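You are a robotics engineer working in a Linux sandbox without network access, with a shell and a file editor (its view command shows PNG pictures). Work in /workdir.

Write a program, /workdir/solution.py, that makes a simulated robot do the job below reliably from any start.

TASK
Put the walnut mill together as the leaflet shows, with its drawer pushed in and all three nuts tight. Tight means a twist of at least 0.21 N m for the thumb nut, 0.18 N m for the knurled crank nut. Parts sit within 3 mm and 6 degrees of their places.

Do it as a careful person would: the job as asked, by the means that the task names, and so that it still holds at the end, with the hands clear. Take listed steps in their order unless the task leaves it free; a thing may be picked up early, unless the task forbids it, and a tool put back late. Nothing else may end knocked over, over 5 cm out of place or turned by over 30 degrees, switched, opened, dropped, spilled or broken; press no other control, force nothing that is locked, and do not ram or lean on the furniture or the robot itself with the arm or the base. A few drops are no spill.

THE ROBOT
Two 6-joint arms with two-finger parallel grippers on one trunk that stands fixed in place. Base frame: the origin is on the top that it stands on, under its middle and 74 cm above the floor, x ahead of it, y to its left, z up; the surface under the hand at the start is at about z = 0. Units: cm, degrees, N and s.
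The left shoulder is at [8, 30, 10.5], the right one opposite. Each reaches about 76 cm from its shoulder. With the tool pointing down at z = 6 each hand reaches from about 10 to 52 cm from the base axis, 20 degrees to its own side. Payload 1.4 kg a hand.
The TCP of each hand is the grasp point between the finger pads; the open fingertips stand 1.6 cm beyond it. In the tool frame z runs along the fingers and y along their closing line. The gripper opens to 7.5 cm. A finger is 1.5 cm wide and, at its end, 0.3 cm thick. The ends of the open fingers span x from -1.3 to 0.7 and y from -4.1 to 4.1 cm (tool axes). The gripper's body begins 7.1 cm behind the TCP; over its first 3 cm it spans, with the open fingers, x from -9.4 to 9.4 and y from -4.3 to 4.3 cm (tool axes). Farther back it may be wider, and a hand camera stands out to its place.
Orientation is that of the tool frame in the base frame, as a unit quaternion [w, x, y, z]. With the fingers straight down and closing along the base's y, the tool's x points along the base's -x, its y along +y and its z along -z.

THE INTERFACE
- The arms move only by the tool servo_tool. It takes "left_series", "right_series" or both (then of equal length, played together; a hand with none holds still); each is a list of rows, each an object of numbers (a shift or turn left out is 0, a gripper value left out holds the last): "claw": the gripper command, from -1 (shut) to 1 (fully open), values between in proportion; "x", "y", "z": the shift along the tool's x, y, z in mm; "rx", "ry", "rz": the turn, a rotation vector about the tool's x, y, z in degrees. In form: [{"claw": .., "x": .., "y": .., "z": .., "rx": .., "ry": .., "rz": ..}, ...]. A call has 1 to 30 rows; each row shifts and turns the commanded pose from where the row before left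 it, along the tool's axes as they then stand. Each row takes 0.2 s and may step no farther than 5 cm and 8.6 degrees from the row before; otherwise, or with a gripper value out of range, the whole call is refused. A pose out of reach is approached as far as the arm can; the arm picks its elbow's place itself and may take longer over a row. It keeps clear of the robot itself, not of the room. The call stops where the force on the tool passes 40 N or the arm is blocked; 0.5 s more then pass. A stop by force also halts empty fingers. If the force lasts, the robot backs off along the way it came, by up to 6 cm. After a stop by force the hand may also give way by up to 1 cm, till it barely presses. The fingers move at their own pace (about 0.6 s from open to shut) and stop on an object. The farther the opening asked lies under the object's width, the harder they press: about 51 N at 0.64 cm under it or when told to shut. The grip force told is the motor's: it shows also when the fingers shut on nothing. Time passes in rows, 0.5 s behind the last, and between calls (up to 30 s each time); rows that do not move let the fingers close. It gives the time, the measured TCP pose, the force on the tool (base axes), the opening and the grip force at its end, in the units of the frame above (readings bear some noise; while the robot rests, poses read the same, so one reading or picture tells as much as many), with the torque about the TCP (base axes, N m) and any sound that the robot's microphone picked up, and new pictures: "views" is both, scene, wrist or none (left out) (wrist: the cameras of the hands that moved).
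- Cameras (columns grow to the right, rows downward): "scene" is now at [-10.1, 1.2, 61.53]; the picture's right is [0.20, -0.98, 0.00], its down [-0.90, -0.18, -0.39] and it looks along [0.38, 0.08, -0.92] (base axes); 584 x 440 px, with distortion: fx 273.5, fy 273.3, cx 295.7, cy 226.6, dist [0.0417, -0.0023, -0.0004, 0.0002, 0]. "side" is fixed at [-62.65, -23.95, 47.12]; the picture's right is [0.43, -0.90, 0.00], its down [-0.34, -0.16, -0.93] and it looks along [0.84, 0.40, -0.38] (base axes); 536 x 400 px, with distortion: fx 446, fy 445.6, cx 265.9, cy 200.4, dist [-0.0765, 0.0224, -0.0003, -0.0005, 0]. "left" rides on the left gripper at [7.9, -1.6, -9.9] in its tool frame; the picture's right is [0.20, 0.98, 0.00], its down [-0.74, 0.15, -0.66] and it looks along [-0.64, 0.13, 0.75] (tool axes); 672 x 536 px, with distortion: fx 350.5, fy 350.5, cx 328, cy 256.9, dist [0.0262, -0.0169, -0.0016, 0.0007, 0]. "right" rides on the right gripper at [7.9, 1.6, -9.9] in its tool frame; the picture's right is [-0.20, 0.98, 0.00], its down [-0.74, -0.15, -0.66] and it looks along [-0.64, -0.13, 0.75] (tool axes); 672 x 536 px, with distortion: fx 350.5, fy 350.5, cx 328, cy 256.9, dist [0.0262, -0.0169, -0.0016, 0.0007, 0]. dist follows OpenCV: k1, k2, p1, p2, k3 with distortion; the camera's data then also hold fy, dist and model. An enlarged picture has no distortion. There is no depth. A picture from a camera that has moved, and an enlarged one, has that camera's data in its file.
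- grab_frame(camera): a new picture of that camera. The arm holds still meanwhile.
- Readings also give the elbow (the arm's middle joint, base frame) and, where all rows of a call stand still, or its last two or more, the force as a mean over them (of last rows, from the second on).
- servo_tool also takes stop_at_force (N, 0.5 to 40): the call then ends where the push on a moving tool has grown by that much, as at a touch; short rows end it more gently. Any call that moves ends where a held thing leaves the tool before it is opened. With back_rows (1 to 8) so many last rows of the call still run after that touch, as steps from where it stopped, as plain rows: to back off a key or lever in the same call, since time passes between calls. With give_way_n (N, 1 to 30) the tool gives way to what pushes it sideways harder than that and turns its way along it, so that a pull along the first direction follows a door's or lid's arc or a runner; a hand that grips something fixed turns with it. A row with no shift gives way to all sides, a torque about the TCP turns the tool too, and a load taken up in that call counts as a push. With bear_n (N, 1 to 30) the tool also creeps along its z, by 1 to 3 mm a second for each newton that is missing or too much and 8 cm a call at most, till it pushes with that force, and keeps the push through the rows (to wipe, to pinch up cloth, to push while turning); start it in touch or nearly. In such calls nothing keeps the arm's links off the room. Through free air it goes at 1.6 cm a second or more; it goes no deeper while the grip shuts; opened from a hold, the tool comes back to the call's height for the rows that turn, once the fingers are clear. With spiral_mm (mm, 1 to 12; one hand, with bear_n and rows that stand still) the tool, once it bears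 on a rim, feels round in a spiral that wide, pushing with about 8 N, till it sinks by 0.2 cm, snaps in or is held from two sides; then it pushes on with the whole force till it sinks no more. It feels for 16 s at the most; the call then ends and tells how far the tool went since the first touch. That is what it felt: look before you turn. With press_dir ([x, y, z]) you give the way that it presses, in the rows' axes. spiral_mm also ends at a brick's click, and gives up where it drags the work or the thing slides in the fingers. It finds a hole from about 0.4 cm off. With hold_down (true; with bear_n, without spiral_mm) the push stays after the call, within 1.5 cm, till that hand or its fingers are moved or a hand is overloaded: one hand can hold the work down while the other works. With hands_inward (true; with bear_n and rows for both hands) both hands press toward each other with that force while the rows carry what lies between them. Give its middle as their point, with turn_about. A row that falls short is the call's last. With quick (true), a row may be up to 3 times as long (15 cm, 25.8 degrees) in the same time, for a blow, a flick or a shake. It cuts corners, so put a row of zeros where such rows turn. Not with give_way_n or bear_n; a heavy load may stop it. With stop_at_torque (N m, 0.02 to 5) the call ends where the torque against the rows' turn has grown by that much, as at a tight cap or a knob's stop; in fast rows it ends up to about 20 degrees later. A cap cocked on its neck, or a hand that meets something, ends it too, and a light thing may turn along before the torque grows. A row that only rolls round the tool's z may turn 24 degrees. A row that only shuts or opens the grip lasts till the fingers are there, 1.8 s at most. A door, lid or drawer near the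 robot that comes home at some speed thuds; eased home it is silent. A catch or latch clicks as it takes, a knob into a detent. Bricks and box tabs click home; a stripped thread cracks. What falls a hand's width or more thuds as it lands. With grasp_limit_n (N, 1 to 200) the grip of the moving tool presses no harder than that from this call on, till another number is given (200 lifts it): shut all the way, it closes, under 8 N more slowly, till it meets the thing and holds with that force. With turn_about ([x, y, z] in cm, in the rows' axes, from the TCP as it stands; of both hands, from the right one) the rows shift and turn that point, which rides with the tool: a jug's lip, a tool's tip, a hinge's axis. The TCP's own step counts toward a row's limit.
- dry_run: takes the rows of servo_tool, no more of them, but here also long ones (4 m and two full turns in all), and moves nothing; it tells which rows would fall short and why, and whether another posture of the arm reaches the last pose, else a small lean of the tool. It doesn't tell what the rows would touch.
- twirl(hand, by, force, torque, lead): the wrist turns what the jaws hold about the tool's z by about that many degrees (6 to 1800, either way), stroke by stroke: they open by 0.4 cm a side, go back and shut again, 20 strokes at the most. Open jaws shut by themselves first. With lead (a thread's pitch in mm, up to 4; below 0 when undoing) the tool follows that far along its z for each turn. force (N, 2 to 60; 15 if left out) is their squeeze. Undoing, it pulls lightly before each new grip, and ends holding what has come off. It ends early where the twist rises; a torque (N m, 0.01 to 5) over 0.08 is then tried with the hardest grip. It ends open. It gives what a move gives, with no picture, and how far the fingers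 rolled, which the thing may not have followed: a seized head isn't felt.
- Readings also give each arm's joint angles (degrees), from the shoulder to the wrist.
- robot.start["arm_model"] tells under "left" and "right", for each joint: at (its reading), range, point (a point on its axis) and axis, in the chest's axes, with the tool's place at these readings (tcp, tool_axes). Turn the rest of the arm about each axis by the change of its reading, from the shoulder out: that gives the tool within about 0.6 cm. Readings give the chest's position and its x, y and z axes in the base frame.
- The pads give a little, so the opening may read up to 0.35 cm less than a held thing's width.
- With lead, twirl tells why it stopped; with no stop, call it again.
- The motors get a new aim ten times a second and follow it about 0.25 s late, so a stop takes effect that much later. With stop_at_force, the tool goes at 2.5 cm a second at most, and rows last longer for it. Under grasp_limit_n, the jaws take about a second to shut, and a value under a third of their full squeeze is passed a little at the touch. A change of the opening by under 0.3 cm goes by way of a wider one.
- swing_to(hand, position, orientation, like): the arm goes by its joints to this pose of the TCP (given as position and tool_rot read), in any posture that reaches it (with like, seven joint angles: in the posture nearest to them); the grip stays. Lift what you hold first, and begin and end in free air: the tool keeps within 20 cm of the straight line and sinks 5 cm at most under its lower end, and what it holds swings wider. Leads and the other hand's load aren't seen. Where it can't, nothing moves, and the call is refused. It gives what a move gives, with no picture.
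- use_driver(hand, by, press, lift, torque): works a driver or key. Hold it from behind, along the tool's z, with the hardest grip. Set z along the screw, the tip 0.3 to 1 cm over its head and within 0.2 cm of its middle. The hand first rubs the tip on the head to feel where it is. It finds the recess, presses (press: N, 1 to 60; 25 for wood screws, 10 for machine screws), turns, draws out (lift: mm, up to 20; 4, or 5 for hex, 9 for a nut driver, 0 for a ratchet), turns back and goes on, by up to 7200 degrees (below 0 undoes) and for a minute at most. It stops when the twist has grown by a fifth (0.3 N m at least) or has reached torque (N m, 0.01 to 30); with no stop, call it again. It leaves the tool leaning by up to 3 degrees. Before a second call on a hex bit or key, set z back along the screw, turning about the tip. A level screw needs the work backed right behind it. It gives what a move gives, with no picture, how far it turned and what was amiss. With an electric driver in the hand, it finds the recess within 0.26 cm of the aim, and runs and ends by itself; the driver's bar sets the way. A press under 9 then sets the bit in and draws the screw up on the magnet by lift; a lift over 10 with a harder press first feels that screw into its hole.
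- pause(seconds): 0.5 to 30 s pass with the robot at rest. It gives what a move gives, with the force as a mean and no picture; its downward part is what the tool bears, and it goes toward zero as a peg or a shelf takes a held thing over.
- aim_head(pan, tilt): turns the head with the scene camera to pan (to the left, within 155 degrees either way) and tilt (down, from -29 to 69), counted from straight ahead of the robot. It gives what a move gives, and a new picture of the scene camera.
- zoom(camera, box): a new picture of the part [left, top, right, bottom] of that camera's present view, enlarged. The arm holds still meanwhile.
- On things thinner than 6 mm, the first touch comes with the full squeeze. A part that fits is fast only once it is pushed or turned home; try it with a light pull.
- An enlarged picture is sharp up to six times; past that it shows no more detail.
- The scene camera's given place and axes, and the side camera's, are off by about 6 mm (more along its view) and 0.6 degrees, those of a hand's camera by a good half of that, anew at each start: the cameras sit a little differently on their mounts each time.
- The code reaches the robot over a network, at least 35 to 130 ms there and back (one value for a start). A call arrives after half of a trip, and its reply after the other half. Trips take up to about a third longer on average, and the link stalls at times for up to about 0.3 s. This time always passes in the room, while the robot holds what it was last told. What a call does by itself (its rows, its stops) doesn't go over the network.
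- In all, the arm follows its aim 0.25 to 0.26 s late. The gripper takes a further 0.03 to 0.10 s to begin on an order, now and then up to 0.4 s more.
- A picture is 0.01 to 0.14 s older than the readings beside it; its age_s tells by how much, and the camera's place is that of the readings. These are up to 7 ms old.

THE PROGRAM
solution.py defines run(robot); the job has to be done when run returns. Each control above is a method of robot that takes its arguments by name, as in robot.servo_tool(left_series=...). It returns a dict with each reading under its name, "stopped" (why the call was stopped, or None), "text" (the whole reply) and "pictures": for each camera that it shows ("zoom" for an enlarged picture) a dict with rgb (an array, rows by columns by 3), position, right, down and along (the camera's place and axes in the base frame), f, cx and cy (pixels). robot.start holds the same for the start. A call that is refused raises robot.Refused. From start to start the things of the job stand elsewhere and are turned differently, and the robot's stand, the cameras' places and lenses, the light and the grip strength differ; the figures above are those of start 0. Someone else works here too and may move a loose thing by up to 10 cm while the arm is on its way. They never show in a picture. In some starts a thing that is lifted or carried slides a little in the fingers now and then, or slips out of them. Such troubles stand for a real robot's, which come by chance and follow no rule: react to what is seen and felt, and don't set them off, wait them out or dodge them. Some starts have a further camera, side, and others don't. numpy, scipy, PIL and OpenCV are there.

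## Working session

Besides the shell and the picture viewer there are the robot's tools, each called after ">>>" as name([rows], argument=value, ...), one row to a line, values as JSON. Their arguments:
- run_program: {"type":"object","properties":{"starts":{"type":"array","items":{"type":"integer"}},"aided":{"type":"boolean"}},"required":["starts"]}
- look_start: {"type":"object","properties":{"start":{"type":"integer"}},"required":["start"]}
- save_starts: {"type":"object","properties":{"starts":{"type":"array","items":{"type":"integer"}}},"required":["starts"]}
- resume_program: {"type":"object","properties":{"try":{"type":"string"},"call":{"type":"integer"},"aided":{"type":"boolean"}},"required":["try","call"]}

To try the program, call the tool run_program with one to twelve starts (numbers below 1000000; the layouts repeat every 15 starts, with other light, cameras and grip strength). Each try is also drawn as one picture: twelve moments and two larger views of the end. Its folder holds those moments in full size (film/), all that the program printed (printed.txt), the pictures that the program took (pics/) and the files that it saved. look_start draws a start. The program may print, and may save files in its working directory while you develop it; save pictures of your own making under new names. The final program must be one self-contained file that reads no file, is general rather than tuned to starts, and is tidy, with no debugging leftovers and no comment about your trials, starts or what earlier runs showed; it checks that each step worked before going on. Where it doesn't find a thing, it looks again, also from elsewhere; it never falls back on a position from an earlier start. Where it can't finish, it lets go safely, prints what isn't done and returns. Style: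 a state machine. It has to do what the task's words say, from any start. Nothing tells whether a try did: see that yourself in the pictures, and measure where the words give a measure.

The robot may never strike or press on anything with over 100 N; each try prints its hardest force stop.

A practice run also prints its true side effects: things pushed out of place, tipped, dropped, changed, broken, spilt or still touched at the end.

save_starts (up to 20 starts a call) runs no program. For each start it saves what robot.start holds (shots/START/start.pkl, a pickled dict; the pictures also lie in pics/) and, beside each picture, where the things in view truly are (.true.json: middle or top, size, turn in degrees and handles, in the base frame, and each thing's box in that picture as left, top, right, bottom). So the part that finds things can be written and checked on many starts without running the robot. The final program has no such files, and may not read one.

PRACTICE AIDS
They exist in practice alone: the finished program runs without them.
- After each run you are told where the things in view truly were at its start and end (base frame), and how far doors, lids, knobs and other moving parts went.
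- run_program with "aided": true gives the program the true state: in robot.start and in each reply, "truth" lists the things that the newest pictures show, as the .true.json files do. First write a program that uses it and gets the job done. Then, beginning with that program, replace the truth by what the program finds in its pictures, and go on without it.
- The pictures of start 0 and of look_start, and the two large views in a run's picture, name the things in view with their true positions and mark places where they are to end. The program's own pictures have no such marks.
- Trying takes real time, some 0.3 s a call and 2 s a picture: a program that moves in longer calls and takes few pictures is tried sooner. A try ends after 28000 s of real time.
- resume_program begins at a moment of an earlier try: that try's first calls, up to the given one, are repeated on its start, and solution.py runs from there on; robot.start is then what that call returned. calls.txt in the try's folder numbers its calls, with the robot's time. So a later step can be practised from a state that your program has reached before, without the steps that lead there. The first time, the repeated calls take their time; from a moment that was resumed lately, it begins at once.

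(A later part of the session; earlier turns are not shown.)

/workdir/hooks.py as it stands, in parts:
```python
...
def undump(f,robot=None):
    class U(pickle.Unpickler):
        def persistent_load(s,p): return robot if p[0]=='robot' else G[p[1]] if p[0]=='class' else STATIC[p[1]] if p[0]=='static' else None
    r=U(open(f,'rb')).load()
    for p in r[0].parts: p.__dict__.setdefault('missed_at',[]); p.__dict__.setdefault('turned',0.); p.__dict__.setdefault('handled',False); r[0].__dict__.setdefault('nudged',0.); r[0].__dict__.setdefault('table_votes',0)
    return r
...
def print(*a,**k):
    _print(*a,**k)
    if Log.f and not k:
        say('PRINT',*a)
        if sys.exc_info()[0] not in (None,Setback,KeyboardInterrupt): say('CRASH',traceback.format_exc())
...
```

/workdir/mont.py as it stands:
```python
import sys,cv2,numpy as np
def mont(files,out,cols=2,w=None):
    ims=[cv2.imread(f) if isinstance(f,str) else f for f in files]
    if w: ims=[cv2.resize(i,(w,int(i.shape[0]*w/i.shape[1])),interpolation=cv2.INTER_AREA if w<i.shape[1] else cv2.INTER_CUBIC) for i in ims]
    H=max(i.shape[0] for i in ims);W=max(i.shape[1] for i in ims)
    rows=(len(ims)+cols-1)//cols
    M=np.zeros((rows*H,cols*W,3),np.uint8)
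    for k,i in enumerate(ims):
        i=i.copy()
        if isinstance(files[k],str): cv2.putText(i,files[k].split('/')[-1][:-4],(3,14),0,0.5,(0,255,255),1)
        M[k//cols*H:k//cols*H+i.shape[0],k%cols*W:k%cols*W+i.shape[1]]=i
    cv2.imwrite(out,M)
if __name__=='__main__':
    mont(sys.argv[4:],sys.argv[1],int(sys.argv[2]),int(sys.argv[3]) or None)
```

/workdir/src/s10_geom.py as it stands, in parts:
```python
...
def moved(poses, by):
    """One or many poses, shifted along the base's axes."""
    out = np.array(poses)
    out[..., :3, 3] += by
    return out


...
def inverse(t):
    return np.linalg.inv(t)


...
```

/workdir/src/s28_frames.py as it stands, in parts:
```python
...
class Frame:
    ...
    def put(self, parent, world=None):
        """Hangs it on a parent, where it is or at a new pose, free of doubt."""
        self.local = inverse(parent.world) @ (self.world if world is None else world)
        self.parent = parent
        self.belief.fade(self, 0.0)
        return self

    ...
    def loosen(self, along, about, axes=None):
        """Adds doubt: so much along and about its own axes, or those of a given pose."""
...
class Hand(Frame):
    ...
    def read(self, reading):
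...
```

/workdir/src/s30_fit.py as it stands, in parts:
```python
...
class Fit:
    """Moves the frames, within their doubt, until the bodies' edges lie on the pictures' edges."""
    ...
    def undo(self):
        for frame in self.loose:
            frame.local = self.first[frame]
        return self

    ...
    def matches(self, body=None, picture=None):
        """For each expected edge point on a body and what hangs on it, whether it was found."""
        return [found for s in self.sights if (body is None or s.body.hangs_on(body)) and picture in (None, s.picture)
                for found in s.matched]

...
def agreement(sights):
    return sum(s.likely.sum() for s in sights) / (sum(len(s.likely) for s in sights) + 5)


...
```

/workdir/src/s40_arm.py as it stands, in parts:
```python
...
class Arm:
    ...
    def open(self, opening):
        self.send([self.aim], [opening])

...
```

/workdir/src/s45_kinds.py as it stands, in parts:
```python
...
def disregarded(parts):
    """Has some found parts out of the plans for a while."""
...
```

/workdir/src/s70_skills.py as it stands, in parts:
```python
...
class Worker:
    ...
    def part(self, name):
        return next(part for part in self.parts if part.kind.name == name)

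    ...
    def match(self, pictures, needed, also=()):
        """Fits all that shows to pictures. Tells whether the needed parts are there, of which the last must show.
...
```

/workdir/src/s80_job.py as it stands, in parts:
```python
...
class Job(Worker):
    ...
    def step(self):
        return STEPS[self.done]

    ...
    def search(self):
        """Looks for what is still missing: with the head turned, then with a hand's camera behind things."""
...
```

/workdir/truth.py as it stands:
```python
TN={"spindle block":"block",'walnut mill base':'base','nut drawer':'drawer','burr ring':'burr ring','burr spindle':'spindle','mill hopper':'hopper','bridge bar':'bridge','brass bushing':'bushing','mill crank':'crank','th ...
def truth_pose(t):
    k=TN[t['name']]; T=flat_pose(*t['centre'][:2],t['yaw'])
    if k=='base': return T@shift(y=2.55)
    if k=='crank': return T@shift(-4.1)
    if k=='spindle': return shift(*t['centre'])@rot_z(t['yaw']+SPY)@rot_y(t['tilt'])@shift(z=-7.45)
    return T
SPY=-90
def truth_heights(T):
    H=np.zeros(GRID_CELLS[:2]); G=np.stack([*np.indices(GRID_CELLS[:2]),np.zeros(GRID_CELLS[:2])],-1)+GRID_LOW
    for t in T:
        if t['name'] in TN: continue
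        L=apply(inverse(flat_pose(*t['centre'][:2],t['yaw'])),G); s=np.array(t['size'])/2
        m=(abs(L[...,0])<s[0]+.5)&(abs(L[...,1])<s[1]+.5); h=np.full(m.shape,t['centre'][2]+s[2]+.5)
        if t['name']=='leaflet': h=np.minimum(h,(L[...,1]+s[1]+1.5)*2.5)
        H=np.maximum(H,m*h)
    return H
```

```bash
cd /workdir && cat src/s60_find.py; sed -n '/def other_arm/,/def route/p' src/s50_plan.py
```

```text
# ----------------------------------------------------------------------------
# Finding the parts, and whatever else stands on the table.
# ----------------------------------------------------------------------------

# Brightness, redness and blueness against the table's, as logarithms: their middles and their half ranges.
COLOURS = {
    "bare table": ((0, 0, 0), (0.13, 0.035, 0.05)), "table": ((-0.15, 0.01, -0.01), (0.8, 0.07, 0.085)),
    "green": ((-0.7, -0.32, -0.02), (0.9, 0.24, 0.16)), "mahogany": ((-0.9, 0.32, -0.12), (1.0, 0.2, 0.25)),
    "pine": ((-0.35, 0.2, -0.26), (0.9, 0.12, 0.2)), "brass": ((-0.6, 0.22, -0.7), (1.1, 0.2, 0.42)),
    "steel": ((-0.25, -0.035, 0.125), (1.0, 0.07, 0.1)), "black": ((-1.3, -0.04, 0.14), (0.8, 0.09, 0.18)),
    "cream": ((-0.25, 0.01, -0.04), (0.8, 0.07, 0.1)), "paper": ((0.1, -0.02, 0.1), (0.7, 0.07, 0.09))}
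FULL_CIRCLE = np.array([heading(angle) for angle in range(0, 360, 30)])
FOUND = 0.7

Sighting = namedtuple("Sighting", "merit pose middle fit")


def hull_of(points):
    """The ground cells within the convex hull of some points."""
    inside = np.zeros(GRID_CELLS[:2], np.uint8)
    cv2.fillConvexPoly(inside, cv2.convexHull(np.round(points - GRID_LOW)[:, 1::-1].astype(np.int32)), 1)
    return inside > 0


def ground_near(points, radius):
    """The ground cells under balls round some points."""
    return (cdist(GROUND[..., :2].reshape(-1, 2), np.array(points)[:, :2]) < radius).any(1).reshape(GRID_CELLS[:2])


def table_top(votes):
    """The convex stretch of ground cells that were mostly seen as table (positive) and not as something else (negative)."""
    pieces = ndimage.label(ndimage.binary_opening(votes > 0, iterations=2))[0]
    sizes = np.bincount(pieces.ravel(), minlength=2)[1:]
    top = pieces == 1 + sizes.argmax()
    top = hull_of(np.vstack([GROUND[top], *ROOT.values()]))
    for piece in 1 + np.flatnonzero(sizes > 60):
        wider = hull_of(GROUND[top | (pieces == piece)])
        added = np.sign(votes[wider & ~top])
        if added.sum() > 0.4 * abs(added).sum():
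            top = wider
    return top


class Scan:
    """A picture sorted by colour against the table, whose own colour is taken from some points on it."""

    def __init__(self, picture, table_points, known):
        self.picture, self.known = picture, []
        self.covered = picture.masked[::2, ::2].copy()
        for body in known:
            self.cover(body)
        tints = np.log(cv2.pyrDown(picture.rgb.astype(np.float32)) + 8) @ np.float32([[0, 1, 0], [1, -1, -1], [0, 0, 1]])
        shown = table_points[self.sees(table_points)]
        table = usual = np.median(self.at(tints, shown) if len(shown) > 20 else tints.reshape(-1, 3), 0)
        coarse = cv2.resize(tints, (146, 110), interpolation=cv2.INTER_AREA)
        for _ in range(3):
            weight = np.exp(-0.5 * (((coarse - table) / (0.4, 0.025, 0.03)) ** 2).sum(2, keepdims=True))
            sums = cv2.GaussianBlur(np.dstack([weight * coarse, weight]), (0, 0), 6)
            table = (sums[..., :3] + 0.02 * usual) / (sums[..., 3:] + 0.02)
        self.tints = tints - cv2.resize(table.astype(np.float32), tints.shape[1::-1])

    def cover(self, body):
        """Leaves a known body out of the search."""
        self.known.append(body)
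        for lump in body.shape.lumps:
            pixels, depth = self.picture.project(apply(body.world, lump))
            if depth.min() > 1:
                outline = cv2.convexHull(np.clip(pixels / 2, -9000, 9000).astype(np.int32))
                cv2.fillConvexPoly(self.covered, outline, 1)
                cv2.polylines(self.covered, [outline], True, 1, 4)

    def under(self, image, pixels):
        column, row = np.moveaxis(np.clip(pixels, 0, self.picture.size - 2) / 2 + 0.5, -1, 0)
        return image[row.astype(int), column.astype(int)]

    def at(self, image, points):
        return self.under(image, self.picture.project(points)[0])

    def sees(self, points):
        return self.picture.shows(self.picture.project(points)[0]) & (self.at(self.covered, points) == 0)

    def coloured(self, *names):
        return np.any([(((self.tints - np.float32(middle)) / np.float32(span)) ** 2).sum(2) < 1
                       for middle, span in map(COLOURS.get, names)], 0) & (self.covered == 0)

    def clutter(self, most):
        """How high an unknown thing that stands on each ground cell may be."""
        table, seen = self.coloured("table"), self.sees(GROUND)
        feet = ndimage.binary_opening(seen & ~self.at(table, GROUND), np.ones((3, 3)))
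        feet = ndimage.binary_dilation(feet, iterations=3, mask=~seen)
        columns = GROUND[feet][:, None] + np.outer(np.arange(1, most), UP)
        heights = np.zeros(feet.shape)
        heights[feet] = 1 + np.cumprod(ndimage.uniform_filter1d(1.0 * self.at(table, columns), 7) < 0.9, 1).sum(1)
        return heights


class Search:
    """Looks for one part in a scan: first by its colours, then by its edges."""

    def __init__(self, scan, part):
        self.scan, self.part, self.shape = scan, part, part.shape
        self.step = float(np.clip((self.shape.high - self.shape.low).min() / 8, 0.5, 2))
        free = (scan.covered == 0) & ~scan.coloured("bare table")
        alike, table = scan.coloured(*part.kind.colours), scan.coloured("table")
        own, strange = free & alike, free & ~table & (self.shape.radius < 12)
        alike |= free & table & ("steel" in part.kind.colours)  # Steel mirrors the table.
        self.table = ndimage.binary_erosion(table & ~alike & (self.shape.radius > 8), iterations=2)
        self.inside = cv2.GaussianBlur(np.float32(np.maximum(own, 0.5 * alike) + 0.35 * scan.covered), (0, 0), 1)
        self.not_outside = cv2.GaussianBlur(np.float32(np.maximum(own, 0.8 * strange) + 0.2 * scan.covered), (0, 0), 1)

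    def fill(self, poses):
        """How well the part, in each of many poses, covers a patch of its colours, and all of it."""
        ways, picture = FULL_CIRCLE[:, :2], self.scan.picture
        pixels, depth = picture.project(apply(poses, self.shape.hull))
        margin = (0.5 + 0.04 * self.shape.radius) * picture.focal / depth[:, :1, None]
        rim = np.take_along_axis(pixels, (pixels @ ways.T).argmax(1)[..., None], 1) + margin * ways
        sides = np.roll(rim, 1, 1) - rim
        around = np.mean([self.scan.under(self.not_outside, rim + share * sides) for share in (0.2, 0.5, 0.8)], 0)
        inside = self.scan.at(self.inside, apply(poses, self.shape.core[:40])).mean(1)
        return inside - np.average(around, 1, np.linalg.norm(sides, axis=2))

    def guesses(self, rest, top, count):
        """The likeliest poses on the table top in which the part lies in one way."""
        poses = self.part.kind.lying(rest, 10)
        cells = np.mgrid[:GRID_CELLS[0] - 1:self.step, :GRID_CELLS[1] - 1:self.step, :1].reshape(3, -1)
        spots = cells.T[top[tuple(cells[:2].round().astype(int))]] + GRID_LOW
        near = apply(poses[0], self.shape.middle) + FULL_CIRCLE[::2] * np.hypot(*apply(poses[0], self.shape.core).T[:2]).min()
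        spots = spots[self.scan.at(self.inside, spots[:, None] + near).max(1) > 0.55]
        merit = np.array([self.fill(moved(np.tile(p, (len(spots), 1, 1)), spots)) for p in poses])
        for _ in range(count):
            if merit.max(initial=0) > 0.05:
                k, spot = np.unravel_index(merit.argmax(), merit.shape)
                yield moved(poses[k], spots[spot])
                similar = abs(wrap(np.arange(len(poses)) - k, len(poses))) < 5
                merit[np.ix_(similar, np.linalg.norm(spots - spots[spot], axis=1) < 1 + 0.4 * self.shape.radius)] = 0

    def rate(self, guess, *more_pictures):
        part = self.part.put(self.part.parent, guess).loosen_flat(0.1 + 0.7 * self.step, 6)
        propped = min(abs(tilt_of(guess) - tilt_of(rest)) for rest in part.kind.rests) > 8
        part.loosen(*(0.5, 4.0) if propped else (0.15, 2.0) if tilt_of(guess) > 10 else (0.03, 0.2), shift(*part.middle))
        fit = Fit([(picture, part) for picture in (self.scan.picture, *more_pictures)], self.scan.known).search(900)
        core = apply(part.world, self.shape.core[:60])
        room = np.min([body.distance(core) for body in self.scan.known], 0)
        merit = (fit.support() + 0.4 * self.fill(part.world[None])[0]
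                 - (0.03 if part.handled else 0.12) * (not part.lies_as_usual)
                 - np.mean(room < -0.3) - 0.1 * propped * np.clip(room.min() - 0.5, 0.3, 2)
                 - 0.5 * max(0.5 - self.scan.sees(core).mean(), 0)
                 - 1.5 * self.scan.at(self.table, apply(part.world, self.shape.skin)).mean()
                 - 0.07 * min(sum(norm(part.middle - spot) < 1.5 for spot in part.missed_at), 3))
        return Sighting(merit, part.world, part.middle, fit.undo())

    def find(self, top):
        """Fits the part to the likeliest places on the table top, and makes sure in an enlarged picture."""
        rests, reach = self.part.kind.rests + self.part.kind.slants, self.shape.radius
        sightings = [self.rate(guess) for rest in rests for guess in self.guesses(rest, top, 10 if rest is rests[0] else 3)]
        sightings = sorted((s for s in sightings if s.merit > FOUND - 0.15), key=lambda s: -s.merit)[:8]
        while sightings:
            middle = sightings[0].middle
            close_up = self.scan.picture.camera.close_up(middle, reach + 2)
            here = [s.pose for s in sightings if norm(s.middle - middle) < reach]
            sightings = [s for s in sightings if norm(s.middle - middle) >= reach]
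            best = max((self.rate(guess, close_up) for guess in (*here, here[0] @ rot_z(180))), key=lambda s: s.merit)
            if best.merit > FOUND:
                best.fit.accept()
                self.scan.cover(self.part)
                return True
        return False
    def other_arm(self, arm, resting):
        other = self.arms[SIDES[1 - SIDES.index(arm.side)]]
        return arm_bulk(other.side, self.rest[other.side] if resting else other.posture, other.width)

    def clearance(self, arm, q, opening, ignore=(), load=None, other=None):
        """For many postures, the room left to the fingertips, the rest of the fingers, the arm, and the load."""
        frames = links(arm.side, q)
        tools = frames[-1]
        spread = np.multiply.outer(np.broadcast_to(opening, len(q)) / 2, FINGER_BALLS[:, 4])
        fingers = apply(tools, FINGER_BALLS[:, :3]) + spread[..., None] * tools[:, None, :3, 1]
        balls = ARM_BALLS[arm.side][5:]
        load = np.zeros((0, 3)) if load is None else load
        points = np.concatenate([fingers, ball_centres(arm.side, q)[:, 5:], apply(tools, load)], 1)
        radii = np.r_[FINGER_BALLS[:, 3], balls[:, 3] + 0.5, np.zeros(len(load))]
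        group = np.r_[FINGER_BALLS[:, 2] < 0, np.full(len(balls), 2), np.full(len(load), 3)]
        flat = points.reshape(-1, 3)
        other = other or self.other_arm(arm, resting=True)
        near = np.minimum(self.distance(flat, ignore), other.distance(flat)).reshape(len(q), -1)
        shoulder, elbow = frames[1][:, :3, 3], frames[2][:, :3, 3]
        own = np.minimum(off_segment(points, shoulder * (1, 1, 0), shoulder) - 5.4, off_segment(points, shoulder, elbow) - 4.5)
        own[:, len(FINGER_BALLS) + np.flatnonzero(balls[:, 4] < 4)] = np.inf
        as_read = apply(forward(arm.side, q + arm.hand.misreading) @ inverse(tools), points)  # The robot's guard goes by this.
        pole = off_segment(as_read, *POLE_ENDS) - POLE_RADIUS
        near = np.min([near, own, pole, points[..., 2]], 0) - radii
        return np.stack([near[:, group == k].min(1, initial=9.0) for k in range(4)], 1)

    def with_least_slack(self, plan):
        """What a planning function gives with the usual margins or, failing that, with narrower ones."""
        for self.slack in (0.0, 0.4):
            result = plan()
            if result:
                break
        self.slack = 0.0
        return result

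    def cost(self, arm, stages, cost=0.0, ignore=(), other=None):
        """How poor each of many sequences is; a stage is (tool poses, openings, room wanted)."""
        count, slack, misreading = len(stages[0][0]), self.slack, arm.hand.misreading
        cost = cost + np.zeros(count)
        postures, worst = np.zeros((len(stages), count, 6)), np.zeros((2, count))
        alive = np.flatnonzero(np.isfinite(cost))
        for q, (tools, _, wanted) in zip(postures, stages):
            q[alive] = solve(arm.side, tools[alive])
            alive = alive[joint_room(arm.side, q[alive] + misreading) > 5 - 10 * slack - 5 * min(np.max(wanted), 1)]
        for q in postures:
            shunned = 2.5 * np.exp(-(cdist(q[alive], self.failures[arm.side]) / 35) ** 2).sum(1)
            worst[0, alive] = np.maximum(worst[0, alive], strain(arm.side, q[alive] + misreading) + shunned)
        for q, (_, opening, wanted) in zip(postures, stages):
            alive = alive[np.isfinite(worst[:, alive]).all(0)]
            for some in np.array_split(alive, 1 + len(alive) // 200) if len(alive) else ():
                room = self.clearance(arm, q[some], np.broadcast_to(opening, count)[some], ignore, other=other) - wanted
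                lack = np.maximum(-room.min(1), 0)
                crowding = np.exp(-np.maximum(room[:, :3], 0) / (0.3, 0.5, 1.2)) @ (1.0, 2.0, 2.5) + 6 * lack
                crowding[lack > slack + 0.8 * np.max(wanted)] = np.inf
                worst[1, some] = np.maximum(worst[1, some], crowding)
        total = np.full(count, np.inf)
        total[alive] = (cost + worst.sum(0))[alive]
        return total

    def viewpoint(self, arm, point, radius, rise=(10, 35), unlike=None, screens=()):
        """A pose from which the hand's camera sees a ball around a point, at an angle to another line of sight."""
        count = 2500
        azimuth, distance = RANDOM.uniform(0, 360, count), RANDOM.uniform(22, 60, count)
        sight = shift(*point) @ rot_z(azimuth) @ rot_x(90 + RANDOM.uniform(*rise, count))
        sight = moved(sight, -distance[:, None] * sight[:, :3, 2])
        aside = rot_z(RANDOM.uniform(-100, 100, count)) @ rot_y(RANDOM.uniform(-22, 22, count)) @ rot_x(-20)
        tools = sight @ aside @ inverse(arm.camera.local)
        cost = 0.03 * distance + 0.01 * np.linalg.norm(solve(arm.side, tools) - arm.posture, axis=1)
        if unlike is not None:
            cost += 6 * (sight[:, :2, 2] @ unit(unlike[:2])) ** 4
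        other = self.other_arm(arm, resting=False)
        cost = self.cost(arm, [(tools, FULL_OPENING, 5.0)], cost, other=other)
        best = [k for k in np.argsort(cost)[:80] if np.isfinite(cost[k])]
        targets = point + RANDOM.normal(size=(40, 3)) * radius / 2.5
        for k in best:
            hidden = other.blocks(targets, sight[k, :3, 3])
            for body in screens:
                back = inverse(body.world)
                hidden |= body.shape.blocks(apply(back, targets), apply(back, sight[k, :3, 3]))
            direct = np.linspace(arm.posture, solve(arm.side, tools[k]), 9)[1:-1]
            cost[k] += 10 * hidden.mean() + 4 * np.mean(self.clearance(arm, direct, arm.width, other=other).min(1) < 1) ** 0.5
        return tools[min(best, key=cost.__getitem__)] if best else None

    def route(self, arm, goal):
```

```bash
cd /workdir && cat > /tmp/a.py <<'EOF'
exec(open('/workdir/dev.py').read())
import glob
for st in (90,91,92,93,94,95,99,100):
    D=f'runs/037_start{st}/'
    for f in sorted(glob.glob(D+'ck/*_check.pkl')):
        n=int(f.split('/')[-1][:4]); s,_=undump(f); d=s.part('drawer')
        o=f'{st} {n} before {(inverse(s.seat)@d.world)[:3,3]}'
        for g in [g for g in sorted(glob.glob(D+'look/????.pkl')) if n<int(g[-8:-4])<n+15][:1]:
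            s=undump(g)[0]; d=s.part('drawer'); o+=f' at look {g[-8:-4]} {(inverse(s.seat)@d.world)[:3,3]}'
        print(o)
EOF
python3 /tmp/a.py
```

```text
90 174 before [-0.   0.   0.1] at look 0180 [ 0. -0.  0.]
90 1359 before [-0.1   0.04  0.07] at look 1366 [ 0. -0.  0.]
91 121 before [-0.09  0.    0.18] at look 0127 [ 0.   -2.69  0.  ]
91 1044 before [-0.08 -0.01  0.04] at look 1051 [ 0.   -3.33  0.  ]
92 127 before [-0.15 -0.04  0.08] at look 0134 [ 0. -0.  0.]
92 1054 before [-0.11  0.01 -0.  ] at look 1062 [ 0. -0.  0.]
93 199 before [-0.06  0.    0.14] at look 0205 [-0.   -2.59  0.  ]
94 202 before [ 0.06 -0.    0.08] at look 0209 [-0.   -0.15 -0.  ]
94 1128 before [-0.12  0.01 -0.  ] at look 1136 [-0.   -0.02 -0.  ]
95 115 before [ 0.02 -0.03  0.06] at look 0121 [ 0.   -0.86  0.  ]
95 1224 before [-0.13  0.08  0.09] at look 1231 [ 0.  0. -0.]
99 120 before [ 0.09 -0.2   0.02] at look 0126 [ 0.  -0.2  0. ]
99 955 before [0.03 0.   0.02] at look 0962 [ 0. -0.  0.]
100 187 before [0.07 0.   0.03] at look 0193 [ 0. -0.  0.]
100 1096 before [ 0.05 -0.02  0.07] at look 1103 [ 0. -0.  0.]
```

```bash
cd /workdir && cat src/s28_frames.py | sed -n 1,163p
```

```text
# ----------------------------------------------------------------------------
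# Where things are: a tree of frames, estimated together by one Kalman filter.
# ----------------------------------------------------------------------------


class Belief:
    """The joint covariance of all frames that are in doubt."""

    def __init__(self):
        self.slots = {}
        self.covariance = np.zeros((0, 0))

    def widen(self, frame, covariance):
        if frame not in self.slots:
            self.slots[frame] = slice(len(self.covariance), len(self.covariance) + len(covariance))
            self.covariance = np.pad(self.covariance, (0, len(covariance)))
        self.covariance[self.slots[frame], self.slots[frame]] += covariance

    def fade(self, frame, keep):
        if frame in self.slots:
            self.covariance[:, self.slots[frame]] *= keep
            self.covariance.T[:, self.slots[frame]] *= keep

    def freedom(self, frames):
        """How the frames' twists, and all estimates with them, follow from independent unit errors."""
        choice = np.zeros((6 * len(frames), len(self.covariance)))
        for k, frame in enumerate(frames):
            choice[6 * k:6 * k + 6, self.slots[frame]] = frame.basis
        values, axes = np.linalg.eigh(choice @ self.covariance @ choice.T)
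        axes, sizes = axes[:, values > 1e-8], np.sqrt(values[values > 1e-8])
        return axes * sizes, self.covariance @ choice.T @ axes / sizes

    def update(self, gain, state, covariance):
        for frame, slot in self.slots.items():
            frame.nudge(gain[slot] @ state)
        self.covariance += gain @ (covariance - np.eye(len(state))) @ gain.T
        self.covariance = (self.covariance + self.covariance.T) / 2


class Frame:
    """A pose that hangs on a parent frame. The one without a parent is the robot's base."""

    basis = np.eye(6)

    def __init__(self, parent=None, local=None):
        self.parent, self.local = parent, np.eye(4) if local is None else local
        self.belief = Belief() if parent is None else parent.belief

    @property
    def world(self):
        return self.local if self.parent is None else self.parent.world @ self.local

    @property
    def place(self):
        return self.world[:3, 3].copy()

    def hangs_on(self, other):
        return self is other or (self.parent is not None and self.parent.hangs_on(other))

    def nudge(self, change):
        self.local = self.local @ twisted(change)

    def put(self, parent, world=None):
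        """Hangs it on a parent, where it is or at a new pose, free of doubt."""
        self.local = inverse(parent.world) @ (self.world if world is None else world)
        self.parent = parent
        self.belief.fade(self, 0.0)
        return self

    @contextmanager
    def imagined(self, world):
        """Has it at another pose for a while."""
        local, self.local = self.local, inverse(self.parent.world) @ world
        try:
            yield
        finally:
            self.local = local

    def loosen(self, along, about, axes=None):
        """Adds doubt: so much along and about its own axes, or those of a given pose."""
        spread = np.diag(np.r_[np.broadcast_to(along, 3), np.broadcast_to(about, 3)])
        if axes is not None:
            spread = twist_map(inverse(axes) @ self.world) @ spread
        self.belief.widen(self, spread @ spread.T)
        return self


class Body(Frame):
    def __init__(self, shape, parent, local=None):
        super().__init__(parent, local)
        self.shape = shape

    @property
    def middle(self):
        return apply(self.world, self.shape.middle)

    @property
    def corners(self):
        return apply(self.world, self.shape.corners)

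    def distance(self, points):
        return self.shape.distance(apply(inverse(self.world), points))

    def loosen_flat(self, along, about):
        """Adds the doubt of a thing that may have slid on the table."""
        return self.loosen((along, along, 0), (0, 0, about), shift(*self.middle))


class Hand(Frame):
    """The true tool pose: the motors' reading, corrected by what the pictures have taught about the arm.

    The errors are a passing twist, the misplacement of the stand and of each link, and each joint's offset and sag.
    """

    SPREAD = np.r_[np.repeat((0.06, 0.15) + (0.7, 0.8) + 6 * (0.3, 0.3), 3), np.repeat((1.4, 1.0), 6)]

    def __init__(self, side, base, reading):
        super().__init__(base, reading)
        self.side, self.reading = side, reading
        self.errors = np.zeros(len(self.SPREAD))
        self.belief.widen(self, np.diag(self.SPREAD ** 2))
        self.read(reading)

    def slopes(self, reading):
        q = solve(self.side, reading)
        *frames, tool = links(self.side, q)
        by_joint = jacobian(self.side, q)
        own = np.kron(np.eye(2), tool[:3, :3].T) @ by_joint
        by_link = [twist_map(inverse(frame) @ tool) for frame in (shift(*ROOT[self.side]), *frames)]
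        return np.hstack([np.eye(6), *by_link, own, own * by_joint[2] / 0.35])

    def read(self, reading):
        distance, angle = gap(self.reading, reading)
        keep = np.ones(len(self.errors))
        keep[:6] = 0.95 * math.exp(-distance / 25 - angle / 60)
        self.errors *= keep
        self.belief.fade(self, keep)
        self.belief.widen(self, np.diag((1 - keep ** 2) * self.SPREAD ** 2))
        self.reading, self.basis = reading, self.slopes(reading)
        self.nudge(0.0)

    def nudge(self, change):
        self.errors += change
        self.local = self.reading @ twisted(self.basis @ self.errors)
        vars(self).pop("misreading", None)

    def mistrust(self):
        """Adds doubt, so that the next pictures can overrule what was learnt in other postures."""
        self.belief.widen(self, 0.1 * np.diag(self.SPREAD ** 2))

    def reading_for(self, true):
        reading = true @ inverse(twisted(self.basis @ self.errors))
        for _ in range(2):
            reading = true @ inverse(twisted(self.slopes(reading) @ self.errors))
        return reading

    @cached_property
    def misreading(self):
        """By how much the joints read off when the arm reaches far out over the table."""
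        q = vec(bearing(vec(45, 0, 0) - ROOT[self.side]), 20, 60, 55, 0, 0)
        return solve(self.side, self.reading_for(forward(self.side, q))) - q
```

```bash
cd /workdir && cat > /tmp/a.py <<'EOF'
exec(open('/workdir/dev.py').read())
import glob
for D in sorted(glob.glob('runs/03[67]_start*/')):
    for f in sorted(glob.glob(D+'ck/*_check.pkl')):
        n=int(f.split('/')[-1][:4])
        nxt=min([int(g.split('/')[-1][:4]) for g in glob.glob(D+'ck/*.pkl') if int(g.split('/')[-1][:4])>n],default=9999)
        for g in [g for g in sorted(glob.glob(D+'look/????.pkl')) if n<int(g[-8:-4])<=nxt]:
            s,P,*_=undump(g); d=s.part('drawer')
            if s.step.name!='drawer': continue
            d.put(s.mill,s.seat)
            with disregarded([d]): ok=s.match(P,[s.mill])
            o=''
            for h in np.arange(0,9.7,.7):
                d.put(s.mill,moved(s.seat,h*s.way)).loosen(0.06+0.25*abs(s.step.way),0.7)
                F=Fit([(p,d) for p in P],s.occluders).search(600); F.undo()
                o+=f' {100*agreement(F.sights):2.0f}'+(f'({len(F.matches())})' if h==0 else '')
            print(D[5:-1],g[-8:-4],ok,o,flush=True)
EOF
timeout 550 python3 /tmp/a.py
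```

```text
036_start66 0200 True  54(389) 58 55 30 19 16 17 22 13 17 22 21 22 22
036_start66 0805 True  55(428) 53 52 25 16 21 21 15 12 20 20 21 21 16
036_start69 0771 True  41(138) 41 27 19 16 13 13 11  9  9  6  6  5  4
036_start69 0776 True   0(0) 68 24 42 39 18 15 31  8 13 10  7  6  4
036_start69 0778 True   0(0) 68 23 40 43 19 22 32 13 12 12  5  5  5
036_start69 0882 True  48(331) 48 25 15 16 17 12 11 15 15 13 16 16 15
036_start75 0134 False  32(262) 28 16 16 23 19 22 49 49 48 49 48 29 26
036_start75 0154 True  46(473) 55 58 20 16 16 15 18 16 16 12 18 15 19
037_start100 0193 True  46(346) 43 41 18 16 16 16 15 16 14 14 14 15 15
037_start100 1103 True  61(449) 60 41 35 17 15 17 12 12 12  9 10  9 10
037_start90 0180 True  54(567) 58 58 21 14 16 13 14 12 12 11 14 14 12
037_start90 1366 True  44(409) 48 55 24 15 15 15 17 16 14 20 21 20 18
037_start91 0127 True  54(268) 54 34 34 19 17 11 11 11  8  6  7  6  6
037_start91 0132 True  49(510) 49 47 30 17 20 17 17 14 12 13 15  9  7
037_start91 1051 True  43(195) 34 26 28 12 16 13 14  9  9  7  5  5  6
037_start91 1056 True  82(68) 36 22 22  7  6  7 12 12 12 13 11 10 10
037_start91 1058 True   0(0)  0  0  0 54 26 22 19 20 14 10 11  9  3
037_start92 0134 True  50(664) 52 53 30 15 13 17 26 17 17 19 17 23 23
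037_start92 1062 True  57(444) 58 62 31 34 12 12 11 15 17 19 20 13 11
037_start93 0205 True  49(227) 23 23 15 18 17 18 16 12 13 12 10 11 10
037_start93 0210 True   0(0) 66 58 27 15 12 10 18  4  9  6  5  5  4
037_start93 0212 True   0(0)  0 49 50 65 64 30 28 21  9 14 14  6  7
037_start94 0209 True  50(536) 47 47 29 16 16 13 15 12 15 15 15 11 11
037_start94 1136 True  52(461) 53 47 26 14 15 13 21 21 22 14 13 11 11
037_start95 0121 True  48(368) 55 50 30 12 14 14 15 16 10 14 14 11  8
037_start95 1231 True  52(339) 58 52 17 12 12 10 17 18 18 19 11 15 15
037_start99 0126 True  45(398) 44 45 20 15 13 11 13 12 11 10 11  9  8
037_start99 0962 True  51(378) 50 50 18 13 14 14 15 16 14 14  8  7  9
```

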